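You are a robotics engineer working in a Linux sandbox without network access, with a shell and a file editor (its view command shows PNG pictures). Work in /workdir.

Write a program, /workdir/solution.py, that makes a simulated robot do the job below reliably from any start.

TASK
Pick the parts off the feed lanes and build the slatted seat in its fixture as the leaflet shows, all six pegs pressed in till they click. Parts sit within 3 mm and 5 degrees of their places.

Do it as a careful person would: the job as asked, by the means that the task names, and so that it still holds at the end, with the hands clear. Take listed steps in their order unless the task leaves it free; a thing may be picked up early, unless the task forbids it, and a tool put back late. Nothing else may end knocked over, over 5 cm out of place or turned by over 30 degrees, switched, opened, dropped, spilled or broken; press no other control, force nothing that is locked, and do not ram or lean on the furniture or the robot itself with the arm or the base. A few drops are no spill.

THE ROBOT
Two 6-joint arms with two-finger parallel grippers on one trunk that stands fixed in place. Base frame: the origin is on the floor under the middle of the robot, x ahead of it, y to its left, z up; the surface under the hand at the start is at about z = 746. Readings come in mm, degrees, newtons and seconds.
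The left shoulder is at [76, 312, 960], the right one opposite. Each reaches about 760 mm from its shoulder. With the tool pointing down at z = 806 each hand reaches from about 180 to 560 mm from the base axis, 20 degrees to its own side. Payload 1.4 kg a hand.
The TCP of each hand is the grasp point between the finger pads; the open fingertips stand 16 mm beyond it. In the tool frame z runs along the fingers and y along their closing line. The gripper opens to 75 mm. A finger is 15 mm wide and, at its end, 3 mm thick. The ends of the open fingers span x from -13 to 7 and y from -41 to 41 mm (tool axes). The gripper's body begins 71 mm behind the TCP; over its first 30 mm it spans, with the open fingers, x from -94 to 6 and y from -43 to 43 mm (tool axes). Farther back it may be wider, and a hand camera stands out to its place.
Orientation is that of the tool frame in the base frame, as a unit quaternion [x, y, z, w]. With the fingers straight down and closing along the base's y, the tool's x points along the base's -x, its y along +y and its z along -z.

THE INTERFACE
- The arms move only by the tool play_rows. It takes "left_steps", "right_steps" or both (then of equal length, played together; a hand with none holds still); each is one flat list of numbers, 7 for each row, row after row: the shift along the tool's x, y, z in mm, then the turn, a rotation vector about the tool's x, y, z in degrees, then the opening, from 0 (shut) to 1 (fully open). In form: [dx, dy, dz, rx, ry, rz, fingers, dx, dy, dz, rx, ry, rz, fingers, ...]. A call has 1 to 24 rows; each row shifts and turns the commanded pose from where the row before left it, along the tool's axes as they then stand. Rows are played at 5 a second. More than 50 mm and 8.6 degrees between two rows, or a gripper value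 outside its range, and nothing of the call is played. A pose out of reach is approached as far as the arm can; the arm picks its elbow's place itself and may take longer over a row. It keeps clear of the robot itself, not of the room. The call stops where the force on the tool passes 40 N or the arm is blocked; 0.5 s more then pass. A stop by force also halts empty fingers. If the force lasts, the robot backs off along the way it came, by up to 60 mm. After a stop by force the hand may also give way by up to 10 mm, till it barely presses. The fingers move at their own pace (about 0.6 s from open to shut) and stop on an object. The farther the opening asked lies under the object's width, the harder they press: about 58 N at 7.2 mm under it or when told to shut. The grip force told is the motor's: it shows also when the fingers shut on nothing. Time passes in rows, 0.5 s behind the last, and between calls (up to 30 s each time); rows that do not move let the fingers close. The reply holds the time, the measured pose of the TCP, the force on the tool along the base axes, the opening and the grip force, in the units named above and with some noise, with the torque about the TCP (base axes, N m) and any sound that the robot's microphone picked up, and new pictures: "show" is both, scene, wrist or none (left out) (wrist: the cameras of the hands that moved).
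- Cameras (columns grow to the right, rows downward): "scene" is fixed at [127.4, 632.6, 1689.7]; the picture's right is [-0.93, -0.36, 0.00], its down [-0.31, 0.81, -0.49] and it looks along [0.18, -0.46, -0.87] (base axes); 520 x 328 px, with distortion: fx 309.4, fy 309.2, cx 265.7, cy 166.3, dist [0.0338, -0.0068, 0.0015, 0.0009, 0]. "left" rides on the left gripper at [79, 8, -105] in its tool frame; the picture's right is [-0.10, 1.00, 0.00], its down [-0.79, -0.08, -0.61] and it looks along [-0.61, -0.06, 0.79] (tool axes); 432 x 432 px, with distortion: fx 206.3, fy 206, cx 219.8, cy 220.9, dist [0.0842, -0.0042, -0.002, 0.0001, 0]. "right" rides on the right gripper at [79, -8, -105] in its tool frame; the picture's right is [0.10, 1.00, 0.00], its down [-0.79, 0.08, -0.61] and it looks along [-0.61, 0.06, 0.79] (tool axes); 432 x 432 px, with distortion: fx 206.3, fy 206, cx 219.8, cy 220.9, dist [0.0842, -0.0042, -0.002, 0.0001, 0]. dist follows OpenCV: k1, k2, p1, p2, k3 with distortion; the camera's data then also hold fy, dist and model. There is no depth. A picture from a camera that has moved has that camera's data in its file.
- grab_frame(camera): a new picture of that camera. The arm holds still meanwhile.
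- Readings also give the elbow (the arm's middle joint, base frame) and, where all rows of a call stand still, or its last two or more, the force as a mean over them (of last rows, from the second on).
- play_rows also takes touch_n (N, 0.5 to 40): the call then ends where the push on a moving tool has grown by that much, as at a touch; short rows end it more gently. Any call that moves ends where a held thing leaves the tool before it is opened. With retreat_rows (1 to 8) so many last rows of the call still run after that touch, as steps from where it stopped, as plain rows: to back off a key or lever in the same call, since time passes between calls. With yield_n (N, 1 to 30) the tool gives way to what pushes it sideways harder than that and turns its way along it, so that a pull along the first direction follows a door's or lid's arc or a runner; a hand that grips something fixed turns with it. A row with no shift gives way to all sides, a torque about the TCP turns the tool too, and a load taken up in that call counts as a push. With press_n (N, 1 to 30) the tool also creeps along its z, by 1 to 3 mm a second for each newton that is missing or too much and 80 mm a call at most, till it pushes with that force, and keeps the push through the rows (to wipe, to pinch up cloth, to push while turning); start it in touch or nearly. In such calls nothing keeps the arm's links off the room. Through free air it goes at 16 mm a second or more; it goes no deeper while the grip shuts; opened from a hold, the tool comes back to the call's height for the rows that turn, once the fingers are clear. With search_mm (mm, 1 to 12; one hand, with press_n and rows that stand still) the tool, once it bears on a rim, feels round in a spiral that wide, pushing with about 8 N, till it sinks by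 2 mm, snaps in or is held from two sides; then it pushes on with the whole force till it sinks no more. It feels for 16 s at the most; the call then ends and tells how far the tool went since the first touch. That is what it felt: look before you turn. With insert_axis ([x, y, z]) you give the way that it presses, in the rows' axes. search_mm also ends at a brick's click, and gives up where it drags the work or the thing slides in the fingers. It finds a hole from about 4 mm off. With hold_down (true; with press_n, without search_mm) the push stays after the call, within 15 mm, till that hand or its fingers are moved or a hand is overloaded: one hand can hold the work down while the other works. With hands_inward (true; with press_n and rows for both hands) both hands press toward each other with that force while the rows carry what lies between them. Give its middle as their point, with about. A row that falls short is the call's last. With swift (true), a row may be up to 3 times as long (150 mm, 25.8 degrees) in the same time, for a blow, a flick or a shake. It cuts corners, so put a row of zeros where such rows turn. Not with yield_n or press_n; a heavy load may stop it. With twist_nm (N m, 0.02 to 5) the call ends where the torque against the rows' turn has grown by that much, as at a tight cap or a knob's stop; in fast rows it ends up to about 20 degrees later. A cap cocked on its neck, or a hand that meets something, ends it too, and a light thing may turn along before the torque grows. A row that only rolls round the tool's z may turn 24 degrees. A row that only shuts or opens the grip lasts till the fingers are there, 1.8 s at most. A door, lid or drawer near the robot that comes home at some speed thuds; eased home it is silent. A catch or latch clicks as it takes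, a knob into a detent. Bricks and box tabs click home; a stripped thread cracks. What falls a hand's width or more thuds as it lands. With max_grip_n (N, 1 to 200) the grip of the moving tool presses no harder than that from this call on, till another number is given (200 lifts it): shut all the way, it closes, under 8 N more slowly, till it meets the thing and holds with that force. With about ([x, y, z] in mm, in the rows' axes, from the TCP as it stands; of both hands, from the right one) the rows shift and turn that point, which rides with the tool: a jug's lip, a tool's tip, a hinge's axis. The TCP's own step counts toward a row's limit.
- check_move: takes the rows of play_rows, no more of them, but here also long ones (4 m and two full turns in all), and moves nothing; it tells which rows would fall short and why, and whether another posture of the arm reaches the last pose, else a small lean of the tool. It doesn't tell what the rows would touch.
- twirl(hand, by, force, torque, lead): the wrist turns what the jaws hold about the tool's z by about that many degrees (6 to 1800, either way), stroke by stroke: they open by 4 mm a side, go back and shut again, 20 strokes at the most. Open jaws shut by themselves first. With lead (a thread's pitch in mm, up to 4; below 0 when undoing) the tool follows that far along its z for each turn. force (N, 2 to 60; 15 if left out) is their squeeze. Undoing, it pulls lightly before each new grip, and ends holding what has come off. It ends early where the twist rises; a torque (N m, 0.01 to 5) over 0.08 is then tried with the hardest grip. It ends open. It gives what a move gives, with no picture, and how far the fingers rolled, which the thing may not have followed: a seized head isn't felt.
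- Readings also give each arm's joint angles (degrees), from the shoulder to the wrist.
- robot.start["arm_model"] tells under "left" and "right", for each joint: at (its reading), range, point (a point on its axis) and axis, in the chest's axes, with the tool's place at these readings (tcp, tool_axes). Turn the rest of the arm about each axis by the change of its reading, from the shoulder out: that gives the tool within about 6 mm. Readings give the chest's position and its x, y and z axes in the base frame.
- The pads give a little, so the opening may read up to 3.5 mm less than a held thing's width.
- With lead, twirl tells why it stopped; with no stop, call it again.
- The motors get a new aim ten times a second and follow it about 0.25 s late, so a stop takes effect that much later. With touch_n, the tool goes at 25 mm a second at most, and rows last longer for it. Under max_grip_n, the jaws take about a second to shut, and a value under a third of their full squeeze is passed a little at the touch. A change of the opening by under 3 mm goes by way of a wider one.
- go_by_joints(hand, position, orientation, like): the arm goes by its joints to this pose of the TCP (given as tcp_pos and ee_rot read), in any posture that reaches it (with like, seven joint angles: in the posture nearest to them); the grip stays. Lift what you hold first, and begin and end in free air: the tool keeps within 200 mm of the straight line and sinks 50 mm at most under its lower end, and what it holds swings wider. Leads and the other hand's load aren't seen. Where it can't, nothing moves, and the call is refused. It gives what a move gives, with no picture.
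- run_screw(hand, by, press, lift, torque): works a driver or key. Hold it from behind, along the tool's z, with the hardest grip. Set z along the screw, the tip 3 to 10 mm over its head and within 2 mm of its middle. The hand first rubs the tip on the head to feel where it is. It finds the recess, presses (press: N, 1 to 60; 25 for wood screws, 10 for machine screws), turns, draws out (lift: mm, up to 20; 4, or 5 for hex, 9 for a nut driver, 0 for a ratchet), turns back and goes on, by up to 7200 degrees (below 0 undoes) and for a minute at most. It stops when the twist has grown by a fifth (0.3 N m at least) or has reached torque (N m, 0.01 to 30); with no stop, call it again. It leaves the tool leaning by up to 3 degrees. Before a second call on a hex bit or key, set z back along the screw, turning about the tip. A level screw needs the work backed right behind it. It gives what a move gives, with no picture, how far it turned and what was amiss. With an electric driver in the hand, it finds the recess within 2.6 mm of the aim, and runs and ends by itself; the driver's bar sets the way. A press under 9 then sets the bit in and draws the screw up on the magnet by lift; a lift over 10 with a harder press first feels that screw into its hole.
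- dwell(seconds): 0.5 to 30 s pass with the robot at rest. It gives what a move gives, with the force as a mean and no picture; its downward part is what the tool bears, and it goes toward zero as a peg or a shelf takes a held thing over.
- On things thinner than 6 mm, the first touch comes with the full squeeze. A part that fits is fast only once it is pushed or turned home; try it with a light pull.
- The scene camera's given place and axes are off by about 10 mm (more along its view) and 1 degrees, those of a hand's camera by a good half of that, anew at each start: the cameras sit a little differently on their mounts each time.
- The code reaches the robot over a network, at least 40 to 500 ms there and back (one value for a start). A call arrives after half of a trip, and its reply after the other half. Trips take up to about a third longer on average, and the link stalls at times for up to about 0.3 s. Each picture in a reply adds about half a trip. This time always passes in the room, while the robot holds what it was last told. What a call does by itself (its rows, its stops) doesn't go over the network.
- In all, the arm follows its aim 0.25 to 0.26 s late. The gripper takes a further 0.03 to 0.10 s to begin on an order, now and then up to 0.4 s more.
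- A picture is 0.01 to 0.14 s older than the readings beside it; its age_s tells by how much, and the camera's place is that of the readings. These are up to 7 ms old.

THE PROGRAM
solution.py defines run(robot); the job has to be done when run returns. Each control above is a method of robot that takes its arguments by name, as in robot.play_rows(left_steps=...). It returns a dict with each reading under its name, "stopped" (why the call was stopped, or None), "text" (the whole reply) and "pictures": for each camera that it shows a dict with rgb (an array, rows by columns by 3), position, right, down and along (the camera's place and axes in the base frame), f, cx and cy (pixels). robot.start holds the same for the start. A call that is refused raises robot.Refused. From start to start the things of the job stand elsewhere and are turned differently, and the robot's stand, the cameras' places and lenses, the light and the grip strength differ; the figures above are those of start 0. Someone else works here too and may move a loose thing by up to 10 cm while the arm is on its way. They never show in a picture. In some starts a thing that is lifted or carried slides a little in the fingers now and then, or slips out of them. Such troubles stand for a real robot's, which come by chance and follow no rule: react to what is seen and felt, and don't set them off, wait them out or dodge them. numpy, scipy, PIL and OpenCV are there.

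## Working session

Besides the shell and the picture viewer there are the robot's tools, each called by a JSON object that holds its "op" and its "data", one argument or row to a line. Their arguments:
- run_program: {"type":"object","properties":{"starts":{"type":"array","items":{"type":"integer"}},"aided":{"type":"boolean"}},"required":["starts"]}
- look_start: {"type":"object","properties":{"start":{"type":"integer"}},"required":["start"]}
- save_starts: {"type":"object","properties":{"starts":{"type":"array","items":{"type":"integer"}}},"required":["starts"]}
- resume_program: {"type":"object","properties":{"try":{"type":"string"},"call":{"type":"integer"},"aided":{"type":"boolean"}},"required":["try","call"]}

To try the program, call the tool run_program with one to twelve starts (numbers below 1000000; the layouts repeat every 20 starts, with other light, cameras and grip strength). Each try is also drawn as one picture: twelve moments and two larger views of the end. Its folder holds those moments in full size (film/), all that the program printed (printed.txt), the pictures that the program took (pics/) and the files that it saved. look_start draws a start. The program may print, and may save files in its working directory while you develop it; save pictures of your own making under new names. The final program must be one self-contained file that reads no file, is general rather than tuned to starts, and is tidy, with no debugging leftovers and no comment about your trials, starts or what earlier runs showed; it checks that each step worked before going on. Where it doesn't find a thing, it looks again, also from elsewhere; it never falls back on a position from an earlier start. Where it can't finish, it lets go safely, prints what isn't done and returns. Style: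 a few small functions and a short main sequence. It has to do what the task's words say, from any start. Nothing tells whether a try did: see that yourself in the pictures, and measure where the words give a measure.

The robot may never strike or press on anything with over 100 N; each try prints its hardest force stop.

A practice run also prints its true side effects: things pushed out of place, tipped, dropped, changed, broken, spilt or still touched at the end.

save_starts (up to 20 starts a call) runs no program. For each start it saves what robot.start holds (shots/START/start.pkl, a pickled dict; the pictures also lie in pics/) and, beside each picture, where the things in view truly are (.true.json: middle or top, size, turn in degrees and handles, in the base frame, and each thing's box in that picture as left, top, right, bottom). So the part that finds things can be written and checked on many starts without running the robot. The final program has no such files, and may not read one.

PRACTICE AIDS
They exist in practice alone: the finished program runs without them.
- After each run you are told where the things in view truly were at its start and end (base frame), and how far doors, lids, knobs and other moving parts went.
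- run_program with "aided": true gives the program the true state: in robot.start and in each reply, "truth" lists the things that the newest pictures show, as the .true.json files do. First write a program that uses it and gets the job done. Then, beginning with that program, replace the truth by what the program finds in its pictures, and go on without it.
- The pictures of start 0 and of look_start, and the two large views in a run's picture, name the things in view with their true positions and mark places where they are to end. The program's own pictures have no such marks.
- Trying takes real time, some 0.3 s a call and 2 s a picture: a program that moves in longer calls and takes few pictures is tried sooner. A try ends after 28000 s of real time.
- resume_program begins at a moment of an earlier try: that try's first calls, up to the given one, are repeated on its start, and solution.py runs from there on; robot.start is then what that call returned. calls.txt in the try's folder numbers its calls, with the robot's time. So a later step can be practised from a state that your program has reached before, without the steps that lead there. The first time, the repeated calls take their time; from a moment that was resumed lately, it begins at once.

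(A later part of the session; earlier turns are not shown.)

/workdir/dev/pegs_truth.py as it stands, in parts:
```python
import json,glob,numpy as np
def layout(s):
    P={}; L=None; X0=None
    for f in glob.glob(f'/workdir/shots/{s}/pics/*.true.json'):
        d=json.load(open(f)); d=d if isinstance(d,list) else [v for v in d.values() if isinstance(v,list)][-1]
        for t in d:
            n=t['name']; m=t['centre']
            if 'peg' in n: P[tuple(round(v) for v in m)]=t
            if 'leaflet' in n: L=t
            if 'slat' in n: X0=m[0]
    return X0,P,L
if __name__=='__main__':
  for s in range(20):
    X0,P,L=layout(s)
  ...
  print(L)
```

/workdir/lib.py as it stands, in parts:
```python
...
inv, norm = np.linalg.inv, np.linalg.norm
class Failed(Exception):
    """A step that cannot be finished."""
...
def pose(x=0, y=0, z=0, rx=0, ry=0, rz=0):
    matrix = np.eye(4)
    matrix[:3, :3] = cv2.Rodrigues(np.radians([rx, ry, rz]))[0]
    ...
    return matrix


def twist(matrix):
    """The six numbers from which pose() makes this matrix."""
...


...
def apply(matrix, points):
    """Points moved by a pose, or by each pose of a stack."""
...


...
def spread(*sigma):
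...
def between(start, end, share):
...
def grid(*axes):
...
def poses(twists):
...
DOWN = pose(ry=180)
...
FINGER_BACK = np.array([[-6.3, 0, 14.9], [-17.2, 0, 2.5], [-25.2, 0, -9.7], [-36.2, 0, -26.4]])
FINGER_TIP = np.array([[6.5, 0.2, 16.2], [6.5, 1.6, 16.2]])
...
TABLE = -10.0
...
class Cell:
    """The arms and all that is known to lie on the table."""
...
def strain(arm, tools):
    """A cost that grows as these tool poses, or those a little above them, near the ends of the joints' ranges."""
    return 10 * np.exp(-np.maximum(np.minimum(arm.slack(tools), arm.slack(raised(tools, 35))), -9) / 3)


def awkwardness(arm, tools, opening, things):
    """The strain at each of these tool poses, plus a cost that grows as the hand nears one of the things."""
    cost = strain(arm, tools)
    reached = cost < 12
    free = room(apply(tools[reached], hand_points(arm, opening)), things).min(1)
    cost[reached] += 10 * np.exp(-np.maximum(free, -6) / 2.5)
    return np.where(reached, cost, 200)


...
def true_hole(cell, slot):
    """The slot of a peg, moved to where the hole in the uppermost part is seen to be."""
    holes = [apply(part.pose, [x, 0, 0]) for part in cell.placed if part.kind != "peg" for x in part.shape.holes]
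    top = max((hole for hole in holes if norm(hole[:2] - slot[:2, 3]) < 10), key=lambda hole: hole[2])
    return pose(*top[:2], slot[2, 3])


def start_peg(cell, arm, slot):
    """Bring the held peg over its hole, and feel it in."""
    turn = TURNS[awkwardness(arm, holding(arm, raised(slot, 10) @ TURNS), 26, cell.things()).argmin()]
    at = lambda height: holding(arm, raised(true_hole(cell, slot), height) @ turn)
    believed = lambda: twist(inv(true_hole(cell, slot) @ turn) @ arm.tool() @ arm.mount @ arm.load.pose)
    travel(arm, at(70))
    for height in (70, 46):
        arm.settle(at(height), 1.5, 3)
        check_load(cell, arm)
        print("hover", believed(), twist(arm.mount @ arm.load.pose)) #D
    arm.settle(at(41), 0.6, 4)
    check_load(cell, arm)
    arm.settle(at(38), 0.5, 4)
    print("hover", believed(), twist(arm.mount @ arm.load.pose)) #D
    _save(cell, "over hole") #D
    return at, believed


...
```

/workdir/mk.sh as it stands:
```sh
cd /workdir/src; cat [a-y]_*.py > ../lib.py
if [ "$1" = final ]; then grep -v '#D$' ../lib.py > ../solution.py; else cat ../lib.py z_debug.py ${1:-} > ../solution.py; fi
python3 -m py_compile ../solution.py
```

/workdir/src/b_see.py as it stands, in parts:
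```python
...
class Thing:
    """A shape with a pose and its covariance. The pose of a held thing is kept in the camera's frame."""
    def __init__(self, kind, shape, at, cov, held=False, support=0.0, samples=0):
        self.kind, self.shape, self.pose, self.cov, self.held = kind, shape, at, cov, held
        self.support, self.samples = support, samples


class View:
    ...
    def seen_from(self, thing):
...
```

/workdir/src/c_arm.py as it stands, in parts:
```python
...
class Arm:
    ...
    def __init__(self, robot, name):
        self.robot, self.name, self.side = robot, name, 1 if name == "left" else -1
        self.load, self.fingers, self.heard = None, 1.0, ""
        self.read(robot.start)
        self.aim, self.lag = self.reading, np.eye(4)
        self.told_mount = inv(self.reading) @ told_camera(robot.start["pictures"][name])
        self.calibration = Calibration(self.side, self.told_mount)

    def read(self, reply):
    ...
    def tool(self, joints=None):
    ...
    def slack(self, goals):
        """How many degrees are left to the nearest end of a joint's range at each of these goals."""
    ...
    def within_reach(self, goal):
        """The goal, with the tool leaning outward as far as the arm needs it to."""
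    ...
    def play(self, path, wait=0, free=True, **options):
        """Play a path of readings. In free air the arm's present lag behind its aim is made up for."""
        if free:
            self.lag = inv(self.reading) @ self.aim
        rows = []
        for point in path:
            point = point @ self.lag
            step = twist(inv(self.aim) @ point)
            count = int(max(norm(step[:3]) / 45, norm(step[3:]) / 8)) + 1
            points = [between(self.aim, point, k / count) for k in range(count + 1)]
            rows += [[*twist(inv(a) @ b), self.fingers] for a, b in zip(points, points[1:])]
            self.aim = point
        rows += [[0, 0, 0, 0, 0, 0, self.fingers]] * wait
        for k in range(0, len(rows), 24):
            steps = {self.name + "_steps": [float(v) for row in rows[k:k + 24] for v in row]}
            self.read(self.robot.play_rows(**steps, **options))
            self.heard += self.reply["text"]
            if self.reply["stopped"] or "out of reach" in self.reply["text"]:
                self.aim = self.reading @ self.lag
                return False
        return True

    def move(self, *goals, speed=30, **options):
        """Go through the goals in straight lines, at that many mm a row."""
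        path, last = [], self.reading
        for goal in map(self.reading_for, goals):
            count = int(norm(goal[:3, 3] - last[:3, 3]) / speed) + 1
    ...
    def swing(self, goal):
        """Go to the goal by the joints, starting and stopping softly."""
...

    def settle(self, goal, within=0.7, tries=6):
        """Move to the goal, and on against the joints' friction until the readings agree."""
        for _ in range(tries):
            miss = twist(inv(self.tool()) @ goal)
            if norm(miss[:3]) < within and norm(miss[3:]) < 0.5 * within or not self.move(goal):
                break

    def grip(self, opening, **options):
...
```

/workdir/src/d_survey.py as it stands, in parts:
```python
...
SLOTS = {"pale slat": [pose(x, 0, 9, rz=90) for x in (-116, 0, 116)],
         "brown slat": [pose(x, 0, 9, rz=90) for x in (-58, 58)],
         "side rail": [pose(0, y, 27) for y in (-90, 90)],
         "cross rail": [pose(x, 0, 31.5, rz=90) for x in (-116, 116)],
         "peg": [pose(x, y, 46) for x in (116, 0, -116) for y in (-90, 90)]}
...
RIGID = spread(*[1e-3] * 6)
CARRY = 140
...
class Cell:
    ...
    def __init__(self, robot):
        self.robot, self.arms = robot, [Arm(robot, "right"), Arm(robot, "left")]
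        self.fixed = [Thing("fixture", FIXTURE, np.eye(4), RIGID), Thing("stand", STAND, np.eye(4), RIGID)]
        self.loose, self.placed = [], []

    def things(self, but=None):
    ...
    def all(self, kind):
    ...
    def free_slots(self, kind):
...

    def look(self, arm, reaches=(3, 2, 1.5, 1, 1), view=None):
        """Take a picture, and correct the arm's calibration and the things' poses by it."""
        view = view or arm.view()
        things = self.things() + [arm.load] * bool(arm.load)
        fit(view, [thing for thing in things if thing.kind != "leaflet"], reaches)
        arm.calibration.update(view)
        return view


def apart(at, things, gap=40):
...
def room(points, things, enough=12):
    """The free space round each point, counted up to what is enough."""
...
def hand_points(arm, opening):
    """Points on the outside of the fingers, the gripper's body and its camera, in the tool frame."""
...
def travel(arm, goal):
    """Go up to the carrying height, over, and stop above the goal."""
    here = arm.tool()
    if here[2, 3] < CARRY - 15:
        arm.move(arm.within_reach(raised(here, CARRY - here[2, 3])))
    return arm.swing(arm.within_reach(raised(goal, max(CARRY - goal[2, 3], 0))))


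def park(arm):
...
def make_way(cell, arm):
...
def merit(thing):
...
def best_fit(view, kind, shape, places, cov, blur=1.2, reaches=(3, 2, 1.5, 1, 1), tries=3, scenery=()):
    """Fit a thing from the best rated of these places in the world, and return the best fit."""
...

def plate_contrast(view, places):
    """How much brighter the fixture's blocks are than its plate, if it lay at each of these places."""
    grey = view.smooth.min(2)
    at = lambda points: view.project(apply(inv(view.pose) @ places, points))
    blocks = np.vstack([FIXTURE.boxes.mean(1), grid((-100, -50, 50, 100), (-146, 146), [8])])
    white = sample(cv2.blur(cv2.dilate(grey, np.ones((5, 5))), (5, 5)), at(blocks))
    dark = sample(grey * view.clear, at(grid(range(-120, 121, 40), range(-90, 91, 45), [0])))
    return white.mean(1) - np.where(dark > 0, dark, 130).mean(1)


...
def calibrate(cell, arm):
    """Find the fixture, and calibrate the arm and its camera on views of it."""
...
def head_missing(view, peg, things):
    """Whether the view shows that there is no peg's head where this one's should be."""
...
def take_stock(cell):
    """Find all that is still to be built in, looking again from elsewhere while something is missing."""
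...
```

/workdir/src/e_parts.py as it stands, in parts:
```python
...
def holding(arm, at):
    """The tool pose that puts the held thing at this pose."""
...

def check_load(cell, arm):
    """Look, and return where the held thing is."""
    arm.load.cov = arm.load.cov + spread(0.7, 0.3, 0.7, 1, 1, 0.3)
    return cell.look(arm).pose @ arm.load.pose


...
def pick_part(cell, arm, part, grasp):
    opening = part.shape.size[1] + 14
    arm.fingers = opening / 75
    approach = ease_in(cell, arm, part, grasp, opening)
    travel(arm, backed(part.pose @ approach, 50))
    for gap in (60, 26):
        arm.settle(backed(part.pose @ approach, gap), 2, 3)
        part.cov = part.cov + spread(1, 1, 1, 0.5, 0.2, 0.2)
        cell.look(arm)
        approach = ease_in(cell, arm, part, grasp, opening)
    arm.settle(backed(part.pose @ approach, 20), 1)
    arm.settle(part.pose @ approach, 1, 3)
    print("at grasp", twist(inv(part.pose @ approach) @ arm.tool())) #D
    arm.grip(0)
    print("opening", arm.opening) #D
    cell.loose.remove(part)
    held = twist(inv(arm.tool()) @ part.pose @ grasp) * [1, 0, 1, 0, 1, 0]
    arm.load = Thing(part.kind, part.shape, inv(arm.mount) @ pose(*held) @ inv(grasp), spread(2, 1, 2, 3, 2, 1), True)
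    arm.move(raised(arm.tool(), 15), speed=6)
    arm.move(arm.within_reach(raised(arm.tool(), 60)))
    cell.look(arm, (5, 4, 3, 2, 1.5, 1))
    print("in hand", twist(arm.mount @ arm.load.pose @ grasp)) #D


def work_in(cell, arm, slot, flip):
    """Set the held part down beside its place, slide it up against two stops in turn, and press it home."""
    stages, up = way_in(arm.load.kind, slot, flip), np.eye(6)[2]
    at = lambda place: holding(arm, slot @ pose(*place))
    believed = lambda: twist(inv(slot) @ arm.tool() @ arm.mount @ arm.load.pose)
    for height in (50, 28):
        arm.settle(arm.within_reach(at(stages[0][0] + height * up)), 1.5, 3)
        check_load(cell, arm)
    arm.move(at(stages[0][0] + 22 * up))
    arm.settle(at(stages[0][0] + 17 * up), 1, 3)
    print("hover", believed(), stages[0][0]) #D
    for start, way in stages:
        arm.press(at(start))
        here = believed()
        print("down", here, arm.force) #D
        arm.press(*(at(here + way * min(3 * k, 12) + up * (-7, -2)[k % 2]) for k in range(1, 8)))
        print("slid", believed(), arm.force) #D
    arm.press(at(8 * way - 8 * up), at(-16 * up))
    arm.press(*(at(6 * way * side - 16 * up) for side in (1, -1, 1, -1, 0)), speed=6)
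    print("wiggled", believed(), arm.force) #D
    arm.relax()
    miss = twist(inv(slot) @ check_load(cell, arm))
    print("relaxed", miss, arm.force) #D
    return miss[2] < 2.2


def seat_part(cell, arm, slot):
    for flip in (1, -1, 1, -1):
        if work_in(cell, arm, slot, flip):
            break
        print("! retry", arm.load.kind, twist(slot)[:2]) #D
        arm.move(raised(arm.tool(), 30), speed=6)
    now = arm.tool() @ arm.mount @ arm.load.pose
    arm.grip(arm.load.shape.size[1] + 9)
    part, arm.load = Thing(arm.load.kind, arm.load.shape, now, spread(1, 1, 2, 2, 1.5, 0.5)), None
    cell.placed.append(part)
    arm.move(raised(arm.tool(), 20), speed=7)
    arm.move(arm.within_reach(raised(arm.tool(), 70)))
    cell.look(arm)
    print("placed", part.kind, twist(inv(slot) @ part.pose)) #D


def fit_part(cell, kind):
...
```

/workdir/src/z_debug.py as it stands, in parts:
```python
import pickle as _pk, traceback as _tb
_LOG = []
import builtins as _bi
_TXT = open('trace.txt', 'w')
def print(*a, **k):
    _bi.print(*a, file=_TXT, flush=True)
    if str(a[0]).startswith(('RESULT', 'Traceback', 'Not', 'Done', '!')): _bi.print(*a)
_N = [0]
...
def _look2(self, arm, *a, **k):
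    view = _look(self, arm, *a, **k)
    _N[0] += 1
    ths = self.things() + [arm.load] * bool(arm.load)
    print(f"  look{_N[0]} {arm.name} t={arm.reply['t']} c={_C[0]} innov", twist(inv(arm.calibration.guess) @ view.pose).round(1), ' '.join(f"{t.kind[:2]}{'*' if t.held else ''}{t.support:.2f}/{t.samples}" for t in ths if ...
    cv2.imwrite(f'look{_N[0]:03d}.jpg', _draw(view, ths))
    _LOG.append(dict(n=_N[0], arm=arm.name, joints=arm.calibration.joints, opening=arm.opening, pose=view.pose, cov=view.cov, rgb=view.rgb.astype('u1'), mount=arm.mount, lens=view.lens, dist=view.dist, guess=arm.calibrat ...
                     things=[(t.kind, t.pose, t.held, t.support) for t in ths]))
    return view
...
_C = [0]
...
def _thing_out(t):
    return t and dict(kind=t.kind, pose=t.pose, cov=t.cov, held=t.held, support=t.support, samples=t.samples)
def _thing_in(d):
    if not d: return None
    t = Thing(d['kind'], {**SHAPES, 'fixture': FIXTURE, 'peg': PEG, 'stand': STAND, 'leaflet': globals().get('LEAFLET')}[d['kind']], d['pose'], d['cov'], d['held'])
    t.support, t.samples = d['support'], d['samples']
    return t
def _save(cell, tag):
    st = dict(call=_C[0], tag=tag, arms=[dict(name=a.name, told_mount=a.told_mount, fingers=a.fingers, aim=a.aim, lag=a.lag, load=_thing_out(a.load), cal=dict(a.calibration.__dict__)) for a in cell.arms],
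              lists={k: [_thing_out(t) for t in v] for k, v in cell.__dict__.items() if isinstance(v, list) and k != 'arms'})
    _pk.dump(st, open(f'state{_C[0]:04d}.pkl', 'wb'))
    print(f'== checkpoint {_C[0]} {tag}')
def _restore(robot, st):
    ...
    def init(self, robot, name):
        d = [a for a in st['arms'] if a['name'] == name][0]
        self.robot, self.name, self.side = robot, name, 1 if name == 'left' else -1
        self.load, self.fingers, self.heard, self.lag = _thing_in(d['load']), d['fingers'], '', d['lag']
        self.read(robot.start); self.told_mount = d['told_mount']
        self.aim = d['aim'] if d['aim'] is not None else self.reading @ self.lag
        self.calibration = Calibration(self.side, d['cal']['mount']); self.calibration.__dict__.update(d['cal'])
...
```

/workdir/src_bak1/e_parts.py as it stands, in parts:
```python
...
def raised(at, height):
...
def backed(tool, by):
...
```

{"op": "run_program", "data": {
  "starts": [4,1],
  "aided": true
}}

```text
start 4: the program ran to its end; ended at 268 s after 122 calls; force stops 0; side effects: none; picture: runs/022_start4/film.png
truly, at the start (base frame, mm): pale seat slat middle [330.0, 528.0, 791.0], turned 0.0 degrees; brown seat slat middle [330.0, 393.0, 791.0], turned 0.0 degrees; pale seat slat middle [330.0, -209.0, 791.0], turned 0.0 degrees; brown seat slat middle [330.0, -344.0, 791.0], turned 0.0 degrees; pale seat slat middle [330.0, 258.0, 791.0], turned 0.0 degrees; square side rail middle [330.0, 317.0, 789.0], turned 0.0 degrees; square side rail middle [330.0, -150.0, 789.0], turned 0.0 degrees; flat cross rail middle [330.0, 457.0, 788.0], turned 0.0 degrees; flat cross rail middle [330.0, -280.0, 788.0], turned 0.0 degrees; brown peg middle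 [498.0, 108.0, 762.0], turned 108.0 degrees; brown peg middle [608.0, 371.0, 762.0], turned 26.0 degrees; brown peg middle [497.0, -5.0, 762.0], turned 164.0 degrees; brown peg middle [673.0, 198.0, 762.0], turned -70.0 degrees; brown peg middle [497.0, 69.0, 762.0], turned 106.0 degrees
truly, at the end (base frame, mm): pale seat slat middle [330.0, 528.0, 791.0], turned 0.0 degrees; brown seat slat middle [330.0, 393.0, 791.0], turned 0.0 degrees; pale seat slat middle [330.0, -209.0, 791.0], turned 0.0 degrees; brown seat slat middle [330.0, -344.0, 791.0], turned 0.0 degrees; pale seat slat middle [330.0, 258.0, 791.0], turned 0.0 degrees; square side rail middle [330.0, 317.0, 789.0], turned 0.0 degrees; square side rail middle [330.0, -150.0, 789.0], turned 0.0 degrees; flat cross rail middle [330.0, 457.0, 788.0], turned 0.0 degrees; flat cross rail middle [330.0, -280.0, 788.0], turned 0.0 degrees; brown peg middle [498.0, 108.0, 762.0], turned 108.0 degrees; brown peg middle [608.0, 371.0, 762.0], turned 26.0 degrees; brown peg middle [497.0, -5.0, 762.0], turned 164.0 degrees; brown peg middle [673.0, 198.0, 762.0], turned -70.0 degrees; brown peg middle [497.0, 69.0, 762.0], turned 106.0 degrees
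RESULT left 590 a [1.93 2.42 2.88] [3.2  4.33 4.75]
RESULT left 590 b [2.4  3.1  1.86] [5.32 5.94 2.63]
RESULT left 590 dither [1.7  1.69 1.56] [3.72 2.71 1.91]
RESULT left 590 dither2 [2.62 1.72 1.88] [5.1  2.55 2.16]
RESULT left 330 a [1.58 1.01 1.11] [3.05 1.33 1.65]
RESULT left 330 b [0.91 0.67 0.75] [1.32 1.03 1.23]
RESULT left 330 dither [1.42 1.27 1.04] [1.85 2.26 1.42]
RESULT left 330 dither2 [1.17 0.91 1.21] [2.15 1.77 1.45]

start 1: the program ran to its end; ended at 266 s after 122 calls; force stops 0; side effects: none; picture: runs/022_start1/film.png
truly, at the start (base frame, mm): pale seat slat middle [380.0, 528.0, 791.0], turned 0.0 degrees; brown seat slat middle [380.0, 393.0, 791.0], turned 0.0 degrees; pale seat slat middle [380.0, -209.0, 791.0], turned 0.0 degrees; brown seat slat middle [380.0, -344.0, 791.0], turned 0.0 degrees; pale seat slat middle [380.0, 258.0, 791.0], turned 0.0 degrees; square side rail middle [380.0, 317.0, 789.0], turned 0.0 degrees; square side rail middle [380.0, -150.0, 789.0], turned 0.0 degrees; flat cross rail middle [380.0, 457.0, 788.0], turned 0.0 degrees; flat cross rail middle [380.0, -280.0, 788.0], turned 0.0 degrees; brown peg middle [624.0, 262.0, 762.0], turned 38.0 degrees; brown peg middle [592.0, -143.0, 762.0], turned 34.0 degrees; brown peg middle [648.0, 6.0, 762.0], turned -39.0 degrees; brown peg middle [581.0, 251.0, 762.0], turned 68.0 degrees; brown peg middle [547.0, -12.0, 762.0], turned 31.0 degrees; brown peg middle [547.0, 68.0, 762.0], turned -145.0 degrees
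truly, at the end (base frame, mm): pale seat slat middle [380.0, 528.0, 791.0], turned 0.0 degrees; brown seat slat middle [380.0, 393.0, 791.0], turned 0.0 degrees; pale seat slat middle [380.0, -209.0, 791.0], turned 0.0 degrees; brown seat slat middle [380.0, -344.0, 791.0], turned 0.0 degrees; pale seat slat middle [380.0, 258.0, 791.0], turned 0.0 degrees; square side rail middle [380.0, 317.0, 789.0], turned 0.0 degrees; square side rail middle [380.0, -150.0, 789.0], turned 0.0 degrees; flat cross rail middle [380.0, 457.0, 788.0], turned 0.0 degrees; flat cross rail middle [380.0, -280.0, 788.0], turned 0.0 degrees; brown peg middle [624.0, 262.0, 762.0], turned 38.0 degrees; brown peg middle [592.0, -143.0, 762.0], turned 34.0 degrees; brown peg middle [648.0, 6.0, 762.0], turned -39.0 degrees; brown peg middle [581.0, 251.0, 762.0], turned 68.0 degrees; brown peg middle [547.0, -12.0, 762.0], turned 31.0 degrees; brown peg middle [547.0, 68.0, 762.0], turned -145.0 degrees
RESULT left 590 a [3.14 1.73 1.41] [4.62 3.42 1.99]
RESULT left 590 b [2.69 2.28 1.79] [3.57 4.35 3.35]
RESULT left 590 dither [2.79 3.32 2.83] [3.82 5.36 3.98]
RESULT left 590 dither2 [2.8  1.85 3.02] [3.4  4.19 4.97]
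RESULT left 330 a [1.48 1.07 0.94] [2.63 1.76 1.15]
RESULT left 330 b [1.02 0.94 1.29] [1.61 1.42 2.63]
RESULT left 330 dither [1.01 0.97 0.84] [1.25 1.44 1.3 ]
RESULT left 330 dither2 [0.71 1.41 0.91] [1.18 1.54 1.34]
```

```bash
cd /workdir; cat > src/x_fric.txt <<'EOF'
def _main(robot):
    cell = Cell(robot)
    rng = np.random.default_rng(1)
    arm = cell.arms[1]
    centre = pose(590, 100 * arm.side, 900) @ DOWN @ pose(ry=-30)
    arm.swing(centre)
    for gain in (1, 0.6, 0.35):
        res = []
        for k in range(8):
            goal = pose(*rng.normal(size=3) * [3, 3, 10]) @ centre
            arm.move(goal, speed=6)
            res.append([norm((arm.tool() - goal)[:3, 3])])
            for i in range(7):
                arm.move(between(arm.tool(), goal, gain))
                res[-1].append(norm((arm.tool() - goal)[:3, 3]))
        print('RESULT', gain, np.mean(res, 0), np.max(res, 0), 'best', np.minimum.accumulate(res, 1).max(0))
EOF
sh mk.sh x_fric.txt
```

```text
(no output)
```

{"op": "run_program", "data": {
  "starts": [4,1],
  "aided": true
}}

```text
start 4: the program ran to its end; ended at 176 s after 193 calls; force stops 0; side effects: none; picture: runs/023_start4/film.png
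truly, at the start (base frame, mm): pale seat slat middle [330.0, 528.0, 791.0], turned 0.0 degrees; brown seat slat middle [330.0, 393.0, 791.0], turned 0.0 degrees; pale seat slat middle [330.0, -209.0, 791.0], turned 0.0 degrees; brown seat slat middle [330.0, -344.0, 791.0], turned 0.0 degrees; pale seat slat middle [330.0, 258.0, 791.0], turned 0.0 degrees; square side rail middle [330.0, 317.0, 789.0], turned 0.0 degrees; square side rail middle [330.0, -150.0, 789.0], turned 0.0 degrees; flat cross rail middle [330.0, 457.0, 788.0], turned 0.0 degrees; flat cross rail middle [330.0, -280.0, 788.0], turned 0.0 degrees; brown peg middle [498.0, 108.0, 762.0], turned 108.0 degrees; brown peg middle [608.0, 371.0, 762.0], turned 26.0 degrees; brown peg middle [497.0, -5.0, 762.0], turned 164.0 degrees; brown peg middle [673.0, 198.0, 762.0], turned -70.0 degrees; brown peg middle [497.0, 69.0, 762.0], turned 106.0 degrees
truly, at the end (base frame, mm): pale seat slat middle [330.0, 528.0, 791.0], turned 0.0 degrees; brown seat slat middle [330.0, 393.0, 791.0], turned 0.0 degrees; pale seat slat middle [330.0, -209.0, 791.0], turned 0.0 degrees; brown seat slat middle [330.0, -344.0, 791.0], turned 0.0 degrees; pale seat slat middle [330.0, 258.0, 791.0], turned 0.0 degrees; square side rail middle [330.0, 317.0, 789.0], turned 0.0 degrees; square side rail middle [330.0, -150.0, 789.0], turned 0.0 degrees; flat cross rail middle [330.0, 457.0, 788.0], turned 0.0 degrees; flat cross rail middle [330.0, -280.0, 788.0], turned 0.0 degrees; brown peg middle [498.0, 108.0, 762.0], turned 108.0 degrees; brown peg middle [608.0, 371.0, 762.0], turned 26.0 degrees; brown peg middle [497.0, -5.0, 762.0], turned 164.0 degrees; brown peg middle [673.0, 198.0, 762.0], turned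 -70.0 degrees; brown peg middle [497.0, 69.0, 762.0], turned 106.0 degrees; leaflet middle [707.0, -45.0, 873.0], turned -89.0 degrees
RESULT 1 [2.96 1.93 1.23 3.44 2.27 2.64 1.46 2.28] [5.83 5.23 2.69 5.51 4.11 5.5  2.56 6.04] best [5.83 3.17 2.19 2.19 2.19 2.19 2.19 1.98]
RESULT 0.6 [4.56 2.42 2.69 1.98 2.2  1.96 2.52 2.94] [7.81 5.34 5.12 4.81 4.37 3.84 4.89 6.88] best [7.81 3.4  3.4  1.86 1.86 1.68 1.68 1.51]
RESULT 0.35 [4.77 2.98 2.49 1.46 1.36 1.1  1.49 1.91] [9.9  5.14 3.65 2.15 1.86 1.66 5.13 4.16] best [9.9  5.03 3.65 2.15 1.65 1.64 1.64 1.64]

start 1: the program ran to its end; ended at 171 s after 193 calls; force stops 0; side effects: none; picture: runs/023_start1/film.png
truly, at the start (base frame, mm): pale seat slat middle [380.0, 528.0, 791.0], turned 0.0 degrees; brown seat slat middle [380.0, 393.0, 791.0], turned 0.0 degrees; pale seat slat middle [380.0, -209.0, 791.0], turned 0.0 degrees; brown seat slat middle [380.0, -344.0, 791.0], turned 0.0 degrees; pale seat slat middle [380.0, 258.0, 791.0], turned 0.0 degrees; square side rail middle [380.0, 317.0, 789.0], turned 0.0 degrees; square side rail middle [380.0, -150.0, 789.0], turned 0.0 degrees; flat cross rail middle [380.0, 457.0, 788.0], turned 0.0 degrees; flat cross rail middle [380.0, -280.0, 788.0], turned 0.0 degrees; brown peg middle [624.0, 262.0, 762.0], turned 38.0 degrees; brown peg middle [592.0, -143.0, 762.0], turned 34.0 degrees; brown peg middle [648.0, 6.0, 762.0], turned -39.0 degrees; brown peg middle [581.0, 251.0, 762.0], turned 68.0 degrees; brown peg middle [547.0, -12.0, 762.0], turned 31.0 degrees; brown peg middle [547.0, 68.0, 762.0], turned -145.0 degrees
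truly, at the end (base frame, mm): pale seat slat middle [380.0, 528.0, 791.0], turned 0.0 degrees; brown seat slat middle [380.0, 393.0, 791.0], turned 0.0 degrees; pale seat slat middle [380.0, -209.0, 791.0], turned 0.0 degrees; brown seat slat middle [380.0, -344.0, 791.0], turned 0.0 degrees; pale seat slat middle [380.0, 258.0, 791.0], turned 0.0 degrees; square side rail middle [380.0, 317.0, 789.0], turned 0.0 degrees; square side rail middle [380.0, -150.0, 789.0], turned 0.0 degrees; flat cross rail middle [380.0, 457.0, 788.0], turned 0.0 degrees; flat cross rail middle [380.0, -280.0, 788.0], turned 0.0 degrees; brown peg middle [624.0, 262.0, 762.0], turned 38.0 degrees; brown peg middle [592.0, -143.0, 762.0], turned 34.0 degrees; brown peg middle [648.0, 6.0, 762.0], turned -39.0 degrees; brown peg middle [547.0, -12.0, 762.0], turned 31.0 degrees; brown peg middle [547.0, 68.0, 762.0], turned -145.0 degrees; leaflet middle [774.0, 50.0, 873.0], turned -90.0 degrees
RESULT 1 [4.04 2.1  1.96 3.58 1.7  1.89 2.37 2.85] [7.18 5.51 3.99 6.86 3.58 4.59 6.51 6.3 ] best [7.18 3.39 2.29 2.29 1.25 1.25 1.16 1.03]
RESULT 0.6 [3.2  2.74 1.5  3.24 2.2  1.57 1.46 2.61] [4.42 7.3  3.62 5.85 4.49 2.43 3.43 6.77] best [4.42 3.22 1.81 1.81 1.41 1.41 1.41 1.41]
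RESULT 0.35 [3.83 2.87 1.89 1.39 1.96 1.85 1.84 1.5 ] [8.66 6.33 4.13 2.99 4.14 4.14 2.78 3.8 ] best [8.66 5.73 3.89 2.08 1.92 1.87 1.27 1.27]
```

```bash
cd /workdir; python3 - <<'EOF'
def sub(p, a, b):
    s=open(p).read(); assert s.count(a)==1, (p, a, s.count(a)); open(p,'w').write(s.replace(a,b))
c='src/c_arm.py'
sub(c,'''            self.heard += self.reply["text"]
            if self.reply["stopped"] or "out of reach" in self.reply["text"]:
                self.aim = self.reading @ self.lag
                return False
        return True
''','''            self.heard += self.reply["text"]
            stopped = self.reply["stopped"] or "out of reach" in self.reply["text"]
            if stopped:
                self.aim, self.lag = self.reading, np.eye(4)
            if self.load and self.opening < 4:
                raise Failed(f"the {self.load.kind} slipped out of the fingers")
            if stopped:
                return False
        return True
''')
sub(c,'''    def settle(self, goal, within=0.7, tries=6):
        """Move to the goal, and on against the joints' friction until the readings agree."""
        for _ in range(tries):
            miss = twist(inv(self.tool()) @ goal)
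            if norm(miss[:3]) < within and norm(miss[3:]) < 0.5 * within or not self.move(goal):
                break
''','''    def settle(self, goal, within):
        """Move to the goal, and on in small steps against the joints' friction until the readings agree."""
        for k, share in enumerate((1, 0.7, *[0.45] * 8)):
            miss = twist(inv(self.tool()) @ goal)
            if norm(miss * [1, 1, 1, 1.5, 1.5, 1.5]) < within + 0.25 * k or not self.move(between(self.tool(), goal, share)):
                break
        print("    settled", k, twist(inv(self.tool()) @ goal)) #D
        if norm((goal - self.tool())[:3, 3]) > 15:
            raise Failed(f"the {self.name} hand did not get to its place")

    def feel_down(self, newtons):
        """Push straight down with this force, feeling for a hole where the way is barred. Tells if something clicked."""
        self.heard, down = "", -self.tool()[2, :3]
        self.play([], wait=2, free=False, press_n=newtons, search_mm=4, insert_axis=down.tolist())
        return "snap" in self.heard or "heard: click" in self.heard
''')
d='src/d_survey.py'
sub(d,'''        self.loose, self.placed = [], []
''','''        self.loose, self.placed, self.setbacks = [], [], 0
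''')
sub(d,'''    def look(self, arm''','''    def unclicked(self):
        return [thing for thing in self.placed if thing.kind == "peg" and not thing.clicked]

    def doubt(self, *shape):
        """Random costs that grow with each setback, so that a plan that failed is not simply made again."""
        return np.random.default_rng(self.setbacks).random(shape) * min(self.setbacks, 4)

    def look(self, arm''')
sub('src/b_see.py','''        self.support, self.samples = support, samples
''','''        self.support, self.samples, self.clicked = support, samples, False
''')
sub(d,'''    here = arm.tool()
    if here[2, 3] < CARRY - 15:
        arm.move(arm.within_reach(raised(here, CARRY - here[2, 3])))
    return arm.swing(arm.within_reach(raised(goal, max(CARRY - goal[2, 3], 0))))
''','''    here = arm.tool()
    if here[2, 3] < CARRY - 15:
        arm.move(arm.within_reach(raised(here, CARRY - here[2, 3])))
    arm.swing(arm.within_reach(raised(goal, max(CARRY - goal[2, 3], 0))))
''')
sub(d,'''def plate_contrast''','''def refind(view, thing, changes, cov, scenery=()):
    """Search round the thing's last pose, and move it there if it fits the view clearly better elsewhere."""
    here = view.pose @ view.seen_from(thing)
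    stays, moved = (best_fit(view, thing.kind, thing.shape, places, cov, scenery=scenery)
                    for places in (here[None], changes @ here))
    if merit(moved) > merit(stays) + 0.04:
        print("! refound", thing.kind, twist(inv(here) @ moved.pose), merit(stays), merit(moved)) #D
        thing.pose, thing.cov = inv(view.pose) @ moved.pose if thing.held else moved.pose, cov


def plate_contrast''')
e='src/e_parts.py'
sub(e,'''def check_load(cell, arm):
    """Look, and return where the held thing is."""
    arm.load.cov = arm.load.cov + spread(0.7, 0.3, 0.7, 1, 1, 0.3)
    return cell.look(arm).pose @ arm.load.pose
''','''SLIDES = poses(grid(range(-12, 13, 3), [0], range(-9, 10, 3), [0], range(-15, 16, 3), [0]))


def check_load(cell, arm):
    """Look, and return where the held thing is. It may have slid in the fingers."""
    view, load = arm.view(), arm.load
    load.cov = load.cov + spread(0.7, 0.3, 0.7, 1, 1, 0.3)
    tool = view.pose @ inv(arm.mount)
    refind(view, load, tool @ SLIDES @ inv(tool), spread(2, 1, 2, 3, 2, 1), cell.things())
    return cell.look(arm, view=view).pose @ load.pose


def release(cell, arm, opening, things):
    """Open the fingers, add what they held to these things, and lift the hand off it."""
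    load, arm.load = arm.load, None
    thing = Thing(load.kind, load.shape, arm.tool() @ arm.mount @ load.pose, spread(1, 1, 2, 2, 1.5, 0.5))
    things.append(thing)
    arm.grip(opening)
    arm.move(raised(arm.tool(), 20), speed=7)
    arm.move(arm.within_reach(raised(arm.tool(), 70 if load.kind != "peg" else 25)))
    return thing


def lift(cell, arm, thing, held, cov):
    """Lift the thing that the fingers have shut on, and see how it lies in them."""
    cell.loose.remove(thing)
    arm.load, arm.source = Thing(thing.kind, thing.shape, inv(arm.mount) @ held, cov, True), thing.pose
    arm.move(raised(arm.tool(), 15), speed=6)
    arm.move(arm.within_reach(raised(arm.tool(), 70)))
    check_load(cell, arm)
''')
sub(e,'''        arm.settle(backed(part.pose @ approach, gap), 2, 3)
        part.cov = part.cov + spread(1, 1, 1, 0.5, 0.2, 0.2)
        cell.look(arm)
''','''        arm.settle(backed(part.pose @ approach, gap), 2.5)
        part.cov = part.cov + spread(1, 1, 1, 0.5, 0.2, 0.2)
        cell.look(arm)
        if merit(part) < 0.4:
            raise Failed(f"a {part.kind} is no longer where it was seen")
''')
sub(e,'''    arm.settle(backed(part.pose @ approach, 20), 1)
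    arm.settle(part.pose @ approach, 1, 3)
''','''    arm.settle(backed(part.pose @ approach, 20), 1)
    arm.settle(part.pose @ approach, 1.2)
''')
sub(e,'''    cell.loose.remove(part)
    held = twist(inv(arm.tool()) @ part.pose @ grasp) * [1, 0, 1, 0, 1, 0]
    arm.load = Thing(part.kind, part.shape, inv(arm.mount) @ pose(*held) @ inv(grasp), spread(2, 1, 2, 3, 2, 1), True)
    arm.move(raised(arm.tool(), 15), speed=6)
    arm.move(arm.within_reach(raised(arm.tool(), 60)))
    cell.look(arm, (5, 4, 3, 2, 1.5, 1))
''','''    if abs(arm.opening - part.shape.size[1]) > 5:
        raise Failed(f"the fingers missed the {part.kind}")
    held = twist(inv(arm.tool()) @ part.pose @ grasp) * [1, 0, 1, 0, 1, 0]
    lift(cell, arm, part, pose(*held) @ inv(grasp), spread(2, 1, 2, 3, 2, 1))
''')
sub(e,'height * up)), 1.5, 3)','height * up)), 2)')
sub(e,'17 * up), 1, 3)','17 * up), 1.2)')
sub(e,'''    now = arm.tool() @ arm.mount @ arm.load.pose
    arm.grip(arm.load.shape.size[1] + 9)
    part, arm.load = Thing(arm.load.kind, arm.load.shape, now, spread(1, 1, 2, 2, 1.5, 0.5)), None
    cell.placed.append(part)
    arm.move(raised(arm.tool(), 20), speed=7)
    arm.move(arm.within_reach(raised(arm.tool(), 70)))
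    cell.look(arm)
    print("placed", part.kind, twist(inv(slot) @ part.pose)) #D
''','''    part = release(cell, arm, arm.load.shape.size[1] + 9, cell.placed)
    cell.look(arm)
    print("placed", part.kind, twist(inv(slot) @ part.pose), part.support) #D
    if abs(twist(inv(slot) @ part.pose)[:3]).max() > 3.5:
        print("! not seated") #D
        cell.placed.remove(part)
        cell.loose.append(part)
        raise Failed(f"a {part.kind} does not lie in its place")
''')
EOF
cat > src/f_pegs.py <<'EOF'


# ---------------------------------------------------------------- pegs

def tip_grip(lean):
    """A grip with the very fingertips, which then clear the rail when the peg is home."""
    tool = DOWN @ pose(ry=-lean)
    lowest = apply(tool, [FINGER_TIP[0], FINGER_BACK[0]])[:, 2].min()
    return pose(-apply(tool, [np.clip(lean / 6, -4, 4), 0, 16])[0], 0, -0.5 - lowest) @ tool


GRIPS = np.vstack([grid((-45, -35, -25, -10, 0, 10, 20, 30, 35, 40, 45, 50, 55), (0, -15, 15, -30, 30), (0, -3, 3), (9, 12)),
                   grid((-110, -90, -70, -55, 70, 90, 110), [0], [0], (9, 12))])
GRIP_POSES = np.array([DOWN @ pose(ry=-lean) @ pose(rx=roll) @ pose(-aside, 0, -depth) for lean, roll, aside, depth in GRIPS])
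GRIP_COSTS = (GRIPS[:, 0] / 30) ** 2 + abs(GRIPS[:, 1:] - [0, 0, 9]) @ [1 / 6, 1 / 4, 1 / 3]
TIP_LEANS = np.arange(-20, 51, 5)
TIP_GRIPS = np.array([tip_grip(lean) for lean in TIP_LEANS])
TURNS = np.array([pose(rz=turn) for turn in range(0, 360, 10)])
PEG_OPENING = 34
PEG_POINTS = grid([0], [0], (-40, -30, -20, -10, 0))
TOO_AWKWARD = 40


def strain(arm, tools):
    """A cost that grows as these tool poses, or those a little above them, near the ends of the joints' ranges."""
    return 10 * np.exp(-np.maximum(np.minimum(arm.slack(tools), arm.slack(raised(tools, 35))), -9) / 3)


def awkwardness(arm, tools, opening, things):
    """The strain at each of these tool poses, plus a cost that grows as the hand nears one of the things."""
    cost, hand = strain(arm, tools), hand_points(arm, opening)
    reached = cost < 12
    for chunk in np.array_split(np.argwhere(reached), 20):
        index = tuple(chunk.T)
        cost[index] += 10 * np.exp(-np.maximum(room(apply(tools[index], hand), things).min(1), -6) / 2.5)
    return np.where(reached, cost, 200)


def cheapest(costs):
    return np.unravel_index(costs.argmin(), costs.shape)


def pick_costs(cell, arm, peg):
    """What it costs to take the peg, for each turn about it and each grip."""
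    tools = peg.pose @ TURNS[:, None] @ GRIP_POSES
    return awkwardness(arm, tools, PEG_OPENING, cell.things(peg)) + GRIP_COSTS + cell.doubt(len(TURNS), 1)


def next_peg(cell):
    """Share out the loose pegs to the free holes. Returns the easiest of those jobs: cost, arm, peg, tool pose, hole."""
    pegs, holes = cell.all("peg"), cell.free_slots("peg")
    seated = [hole @ TURNS[:, None] @ GRIP_POSES for hole in holes]
    to_seat = [[(strain(arm, tools).min(0) + 100 * (abs(GRIPS[:, 0]) > 55)) for tools in seated] for arm in cell.arms]
    costs = np.array([[pick_costs(cell, arm, peg) + np.array(seat)[:, None] for arm, seat in zip(cell.arms, to_seat)]
                      for peg in pegs]).swapaxes(1, 2)
    least = costs.min((2, 3, 4))
    peg, hole = min(zip(*linear_sum_assignment(least)), key=lambda job: least[job])
    arm, turn, grip = cheapest(costs[peg, hole])
    print("plan", least[linear_sum_assignment(least)], cell.arms[arm].name, twist(pegs[peg].pose), holes[hole][:2, 3], turn * 10, GRIPS[grip]) #D
    return least[peg, hole], cell.arms[arm], pegs[peg], TURNS[turn] @ GRIP_POSES[grip], holes[hole]


def close_on_peg(cell, arm, peg, grip, cov):
    """Come down on the peg, looking twice on the way, and shut the fingers on its head."""
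    make_way(cell, arm)
    arm.fingers = PEG_OPENING / 75
    if norm(twist(inv(arm.tool()) @ raised(peg.pose @ grip, 45))) > 30:
        travel(arm, peg.pose @ grip)
    for height in (55, 24):
        arm.settle(arm.within_reach(raised(peg.pose @ grip, height)), 2.5)
        peg.cov = cov
        view = cell.look(arm, (5, 4, 3, 2, 1.5, 1))
        print("peg at", twist(peg.pose), merit(peg)) #D
        if peg in cell.loose and (merit(peg) < 0.3 or head_missing(view, peg, cell.things(peg))):
            raise Failed("a peg is no longer where it was seen")
    arm.settle(raised(peg.pose @ grip, 18), 1.5)
    arm.move(raised(peg.pose @ grip, 8), speed=5)
    arm.settle(peg.pose @ grip, 0.8)
    arm.grip(0)
    print("opening", arm.opening) #D
    if not 7 < arm.opening < 23:
        raise Failed("the fingers missed a peg")


def pick_peg(cell, arm, peg, grip):
    close_on_peg(cell, arm, peg, grip, spread(3, 3, 1.5, 2.5, 2.5, 0.01))
    held = inv(arm.tool()) @ peg.pose
    held[1, 3] = 0
    lift(cell, arm, peg, held, spread(1.5, 0.7, 1.5, 4, 4, 0.01))
    print("in hand", twist(arm.mount @ arm.load.pose @ grip), merit(arm.load)) #D


def true_hole(cell, slot):
    """The slot of a peg, moved to where the hole in the uppermost part is seen to be."""
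    holes = [apply(part.pose, [x, 0, 0]) for part in cell.placed if part.kind != "peg" for x in part.shape.holes]
    top = max((hole for hole in holes if norm(hole[:2] - slot[:2, 3]) < 10), key=lambda hole: hole[2])
    return pose(*top[:2], slot[2, 3])


def start_peg(cell, arm, slot):
    """Bring the held peg over its hole, feel it in as far as the fingers allow, and let go of it."""
    for attempt in range(3):
        costs = awkwardness(arm, holding(arm, raised(slot, 10) @ TURNS), 26, cell.things())
        turn = TURNS[(costs + attempt * cell.doubt(len(TURNS))).argmin()]
        at = lambda height: holding(arm, raised(true_hole(cell, slot), height) @ turn)
        believed = lambda: twist(inv(true_hole(cell, slot) @ turn) @ arm.tool() @ arm.mount @ arm.load.pose) #D
        travel(arm, at(70))
        for height in (70, 48):
            arm.settle(arm.within_reach(at(height)), 2)
            check_load(cell, arm)
        arm.settle(at(42), 0.7)
        print("hover", costs.min(), believed(), twist(arm.mount @ arm.load.pose)) #D
        _save(cell, "over hole") #D
        clicked = arm.feel_down(20)
        height = (arm.tool() @ arm.mount @ arm.load.pose - slot)[2, 3]
        print("felt", believed(), arm.force, clicked) #D
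        if clicked or (check_load(cell, arm) - slot)[2, 3] < 22 and height < 22:
            release(cell, arm, 28, cell.placed).clicked = clicked
            return
        print("! peg not in", believed()) #D
        arm.move(raised(arm.tool(), 50 - height), speed=6)
    raise Failed("a peg does not go into its hole")


def press_peg(cell, peg):
    """Take the peg's head with the fingertips, and press till it clicks."""
    slot = true_hole(cell, min(SLOTS["peg"], key=lambda slot: norm(slot - peg.pose)))
    for newtons in (20, 28, 28):
        peg.pose = pose(*slot[:2, 3], peg.pose[2, 3])
        tools = peg.pose @ TURNS[:, None] @ TIP_GRIPS
        costs = [awkwardness(arm, tools, PEG_OPENING, cell.things(peg)) + (TIP_LEANS / 30) ** 2 + cell.doubt(len(TURNS), 1)
                 + norm((tools - arm.tool()) * [1, 1, 1, 0.01], axis=(2, 3)) for arm in cell.arms]
        arm, turn, lean = cheapest(np.array(costs))
        print("press", np.min(costs), arm, turn * 10, TIP_LEANS[lean]) #D
        arm = cell.arms[arm]
        close_on_peg(cell, arm, peg, TURNS[turn] @ TIP_GRIPS[lean], spread(0.3, 0.3, 2, 0.5, 0.5, 0.01))
        held = inv(arm.tool()) @ peg.pose
        clicked = arm.feel_down(newtons)
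        peg.pose = arm.tool() @ held
        print("pressed", twist(inv(slot) @ peg.pose), arm.force, clicked) #D
        arm.grip(28)
        arm.move(raised(arm.tool(), 20), speed=7)
        arm.move(arm.within_reach(raised(arm.tool(), 25)))
        peg.pose, peg.cov = pose(*slot[:2, 3], max(peg.pose[2, 3], slot[2, 3])), spread(0.3, 0.3, 2, 0.5, 0.5, 0.01)
        cell.look(arm)
        print("peg seen", twist(inv(slot) @ peg.pose), merit(peg)) #D
        if clicked or newtons > 20 and (peg.pose - slot)[2, 3] < 0.7:
            peg.clicked = True
            return
        print("! no click") #D
    raise Failed("a peg does not click")


def put_down_peg(cell, arm):
    """Put the held peg on a free spot of the table: upright, or lying with its tip away from the robot."""
    spots = [pose(x, y, TABLE) @ rest for x, y in grid((178, 230, 260, 290), range(-300, 401, 35))
             for rest in (pose(z=40), pose(z=9, ry=-84))]
    spots = np.array([spot for spot in spots if room(apply(raised(spot, 30), PEG_POINTS), cell.things()).min() > 11
                      and room(apply(spot, PEG_POINTS), cell.things()).min() > -1 and apart(spot, cell.all("peg"), 60)])
    goals = spots[:, None] @ TURNS
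    costs = awkwardness(arm, holding(arm, goals), PEG_OPENING, cell.things())
    goal = goals[cheapest(costs + norm((goals - arm.tool())[..., :2, 3], axis=-1) / 200)]
    print("put down", costs.min(), twist(goal)) #D
    travel(arm, holding(arm, goal))
    arm.settle(arm.within_reach(holding(arm, raised(goal, 30))), 2)
    check_load(cell, arm)
    arm.settle(holding(arm, raised(goal, 8)), 1.5)
    arm.move(holding(arm, raised(goal, -2)), speed=2)
    release(cell, arm, PEG_OPENING, cell.loose)


def move_peg(cell, peg):
    """Take a peg that is in the way, or lies so that it cannot be brought into a hole, to a better place."""
    costs = np.array([pick_costs(cell, arm, peg) for arm in cell.arms])
    arm, turn, grip = cheapest(costs)
    print("move peg", costs.min(), arm, turn * 10, GRIPS[grip]) #D
    if costs.min() > TOO_AWKWARD:
        raise Failed("a peg lies where the hands cannot take it")
    pick_peg(cell, cell.arms[arm], peg, TURNS[turn] @ GRIP_POSES[grip])
    put_down_peg(cell, cell.arms[arm])


def fit_peg(cell):
    cost, arm, peg, grip, slot = next_peg(cell)
    if cost > TOO_AWKWARD:
        move_peg(cell, peg)
        raise Failed("a peg had to be turned")
    pick_peg(cell, arm, peg, grip)
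    start_peg(cell, arm, slot)
EOF
cat > src/y_main.py <<'EOF'


# ---------------------------------------------------------------- the job

def in_the_way(cell):
    """The loose pegs that lie where the seat is to be."""
    return [peg for peg in cell.all("peg") if (abs(apply(peg.pose, PEG_POINTS)[:, :2]) < 149).all(1).any()]


def next_step(cell):
    """Do the next thing that the leaflet asks for."""
    if cell.unclicked():
        return press_peg(cell, cell.unclicked()[0])
    kind = next(kind for kind in SLOTS if cell.free_slots(kind))
    _save(cell, kind) #D
    if not cell.all(kind):
        raise Failed(f"no {kind} was found")
    if kind == "peg":
        return fit_peg(cell)
    if in_the_way(cell):
        return move_peg(cell, in_the_way(cell)[0])
    return fit_part(cell, kind)


def let_go(cell, arm):
    """Put down what the arm holds, and take the open hand clear."""
    if arm.load and arm.opening < 4:
        cell.loose.append(Thing(arm.load.kind, arm.load.shape, arm.tool() @ arm.mount @ arm.load.pose, RIGID))
        arm.load = None
    elif arm.load and arm.load.kind == "peg":
        put_down_peg(cell, arm)
    elif arm.load:
        travel(arm, holding(arm, arm.source))
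        arm.settle(holding(arm, raised(arm.source, 25)), 2)
        arm.move(holding(arm, arm.source), speed=4)
        release(cell, arm, arm.opening + 9, cell.loose)
    elif not arm.fingers:
        arm.grip(max(arm.opening + 9, PEG_OPENING))
    park(arm)


def left_to_do(cell):
    return [f"place a {kind}" for kind in SLOTS for _ in cell.free_slots(kind)] + ["click a peg home"] * len(cell.unclicked())


def assemble(cell):
    """Build the seat step by step. After a setback, look over the table anew and go on from there."""
    take_stock(cell)
    while left_to_do(cell) and cell.setbacks < 8:
        try:
            next_step(cell)
        except Failed as failure:
            print(f"Setback: {failure}.")
            _save(cell, "setback") #D
            cell.setbacks += 1
            for arm in cell.arms:
                let_go(cell, arm)
            take_stock(cell)


def run(robot):
    cell = Cell(robot)
    try:
        for arm in cell.arms:
            make_way(cell, arm)
            calibrate(cell, arm)
        assemble(cell)
    except (Failed, robot.Refused) as failure:
        print(f"Stopped: {failure}.")
    for arm in cell.arms:
        let_go(cell, arm)
    print("Not done: " + ", ".join(left_to_do(cell)) + "." if left_to_do(cell) else "Done: the seat is built and all pegs are home.")
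EOF
python3 - <<'EOF'
def sub(p, a, b):
    s=open(p).read(); assert s.count(a)==1, (p, a, s.count(a)); open(p,'w').write(s.replace(a,b))
z='/workdir/src/z_debug.py'
sub(z,"'Not', 'Done', '!'","'Not', 'Done', '!', 'Setback', 'Stopped'")
sub(z,"support=t.support, samples=t.samples)","support=t.support, samples=t.samples, clicked=t.clicked)")
sub(z,"t.support, t.samples = d['support'], d['samples']","t.support, t.samples, t.clicked = d['support'], d['samples'], d.get('clicked', False)")
sub(z,"rgb=view.rgb.astype('u1'),","call=_C[0], png=cv2.imencode('.png', view.rgb.astype('u1'))[1],")
sub(z,"load=_thing_out(a.load),","load=_thing_out(a.load), source=a.source,")
sub(z,"self.told_mount = d['told_mount']","self.told_mount = d['told_mount']; self.source = d.get('source')")
sub(z,"t={arm.reply['t']} c=","t={arm.reply['t']} rt={_tm.time() - _T0:.0f} cpu={_tm.process_time():.0f} c=")
sub(z,"_LOG = []","_LOG = []\nimport time as _tm\n_T0 = _tm.time()")
sub('/workdir/src/c_arm.py','self.load, self.fingers, self.heard = None, 1.0, ""','self.load, self.source, self.fingers, self.heard = None, None, 1.0, ""')
EOF
cat dev/plan_test.py dev/common.py
```

```text
from common import *
from pegs_truth import layout
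import time,sys,glob
class R: pass
def fake(s):
    r=R(); r.start=pickle.load(open(f'/workdir/shots/{s}/start.pkl','rb')); cell=Cell(r); X0,P,_=layout(s)
    for a in cell.arms: a.calibration.base=inv(pose(X0,50,750))
    cell.placed=[Thing(k,SHAPES[k],p,RIGID) for k,v in SLOTS.items() for p in v if k!='peg']
    cell.loose=[Thing('peg',PEG,pose(p[0]-X0,p[1]-50,p[2]-750+18),RIGID) for p in P if p[2]>=762]
    LF={2:(300,-57),4:(285,-96),7:(301,18),8:(299,-12),11:(286,41)}
    cell.loose.append(Thing('leaflet',LEAFLET,pose(*LF.get(s,(300,0)),TABLE)@pose(ry=-63),RIGID))
    return cell
if __name__=='__main__':
  for s in map(int,sys.argv[1:]):
    cell=fake(s); t=time.time(); print(s); next_peg(cell); print(time.time()-t)
import sys,pickle,numpy as np,cv2
sys.path.insert(0,'/workdir')
import lib
from lib import *
np.set_printoptions(suppress=True,precision=2,linewidth=200)
def load(run): return pickle.load(open(f'/workdir/runs/{run}/log.pkl','rb'))
def mkview(l,cov=None):
    K=l['lens']; v=View(dict(rgb=l['rgb'],f=K[0,0],fy=K[1,1],cx=K[0,2],cy=K[1,2],dist=l['dist']),l['pose'].copy(),spread(1.5,1.5,1.5,.3,.3,.3) if cov is None else cov)
    v.mask_hand(l['mount'],l['opening']); return v
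def draw(view, things, sc=2):
    im = cv2.resize(view.rgb[..., ::-1].astype('u1'), None, fx=sc, fy=sc, interpolation=cv2.INTER_CUBIC)
    for th in things:
        m = match(view, th, things, 1)
        if m:
            for p, z, w in zip(view.project(apply(view.seen_from(th), m[0])), m[1], m[3]):
                cv2.circle(im, tuple((((p + .5) * sc - .5) * 16).astype(int)), 14, (0, 200, 0) if w > 0 and norm(p - z) < .9 else (0, 0, 255), -1, cv2.LINE_AA, 4)
    return im
import json
def camera_of(p): return pose(*p["position"], *Rotation.from_matrix(np.array([p["right"], p["down"], p["along"]]).T).as_rotvec(degrees=True))
def nominal_mount(side):
    R=np.array([[-.104*side,.9945,0],[-.79,-.083*side,-.607],[-.604,-.063*side,.794]]).T
    return pose(79,8*side,-105,*Rotation.from_matrix(R).as_rotvec(degrees=True))
def picview(png,opening=75):
    p=json.load(open(png[:-4]+'.json')); p['rgb']=cv2.imread(png)[...,::-1]
    v=View(p,camera_of(p),spread(10,10,10,3,3,3)); v.mask_hand(nominal_mount(1 if 'left' in png else -1),opening); return v
```

```bash
cd /workdir; sed -i "s/^def load(run): .*/def load(run):\n    L=pickle.load(open(f'\/workdir\/runs\/{run}\/log.pkl','rb'))\n    for l in L:\n        if 'png' in l: l['rgb']=cv2.imdecode(l['png'],1)\n    return L/" dev/common.py; sh mk.sh; cd dev; /usr/bin/time -f %MkB python3 plan_test.py 11 7 0 2>&1 | tail -12
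```

```text
bash: line 112: /usr/bin/time: No such file or directory
```

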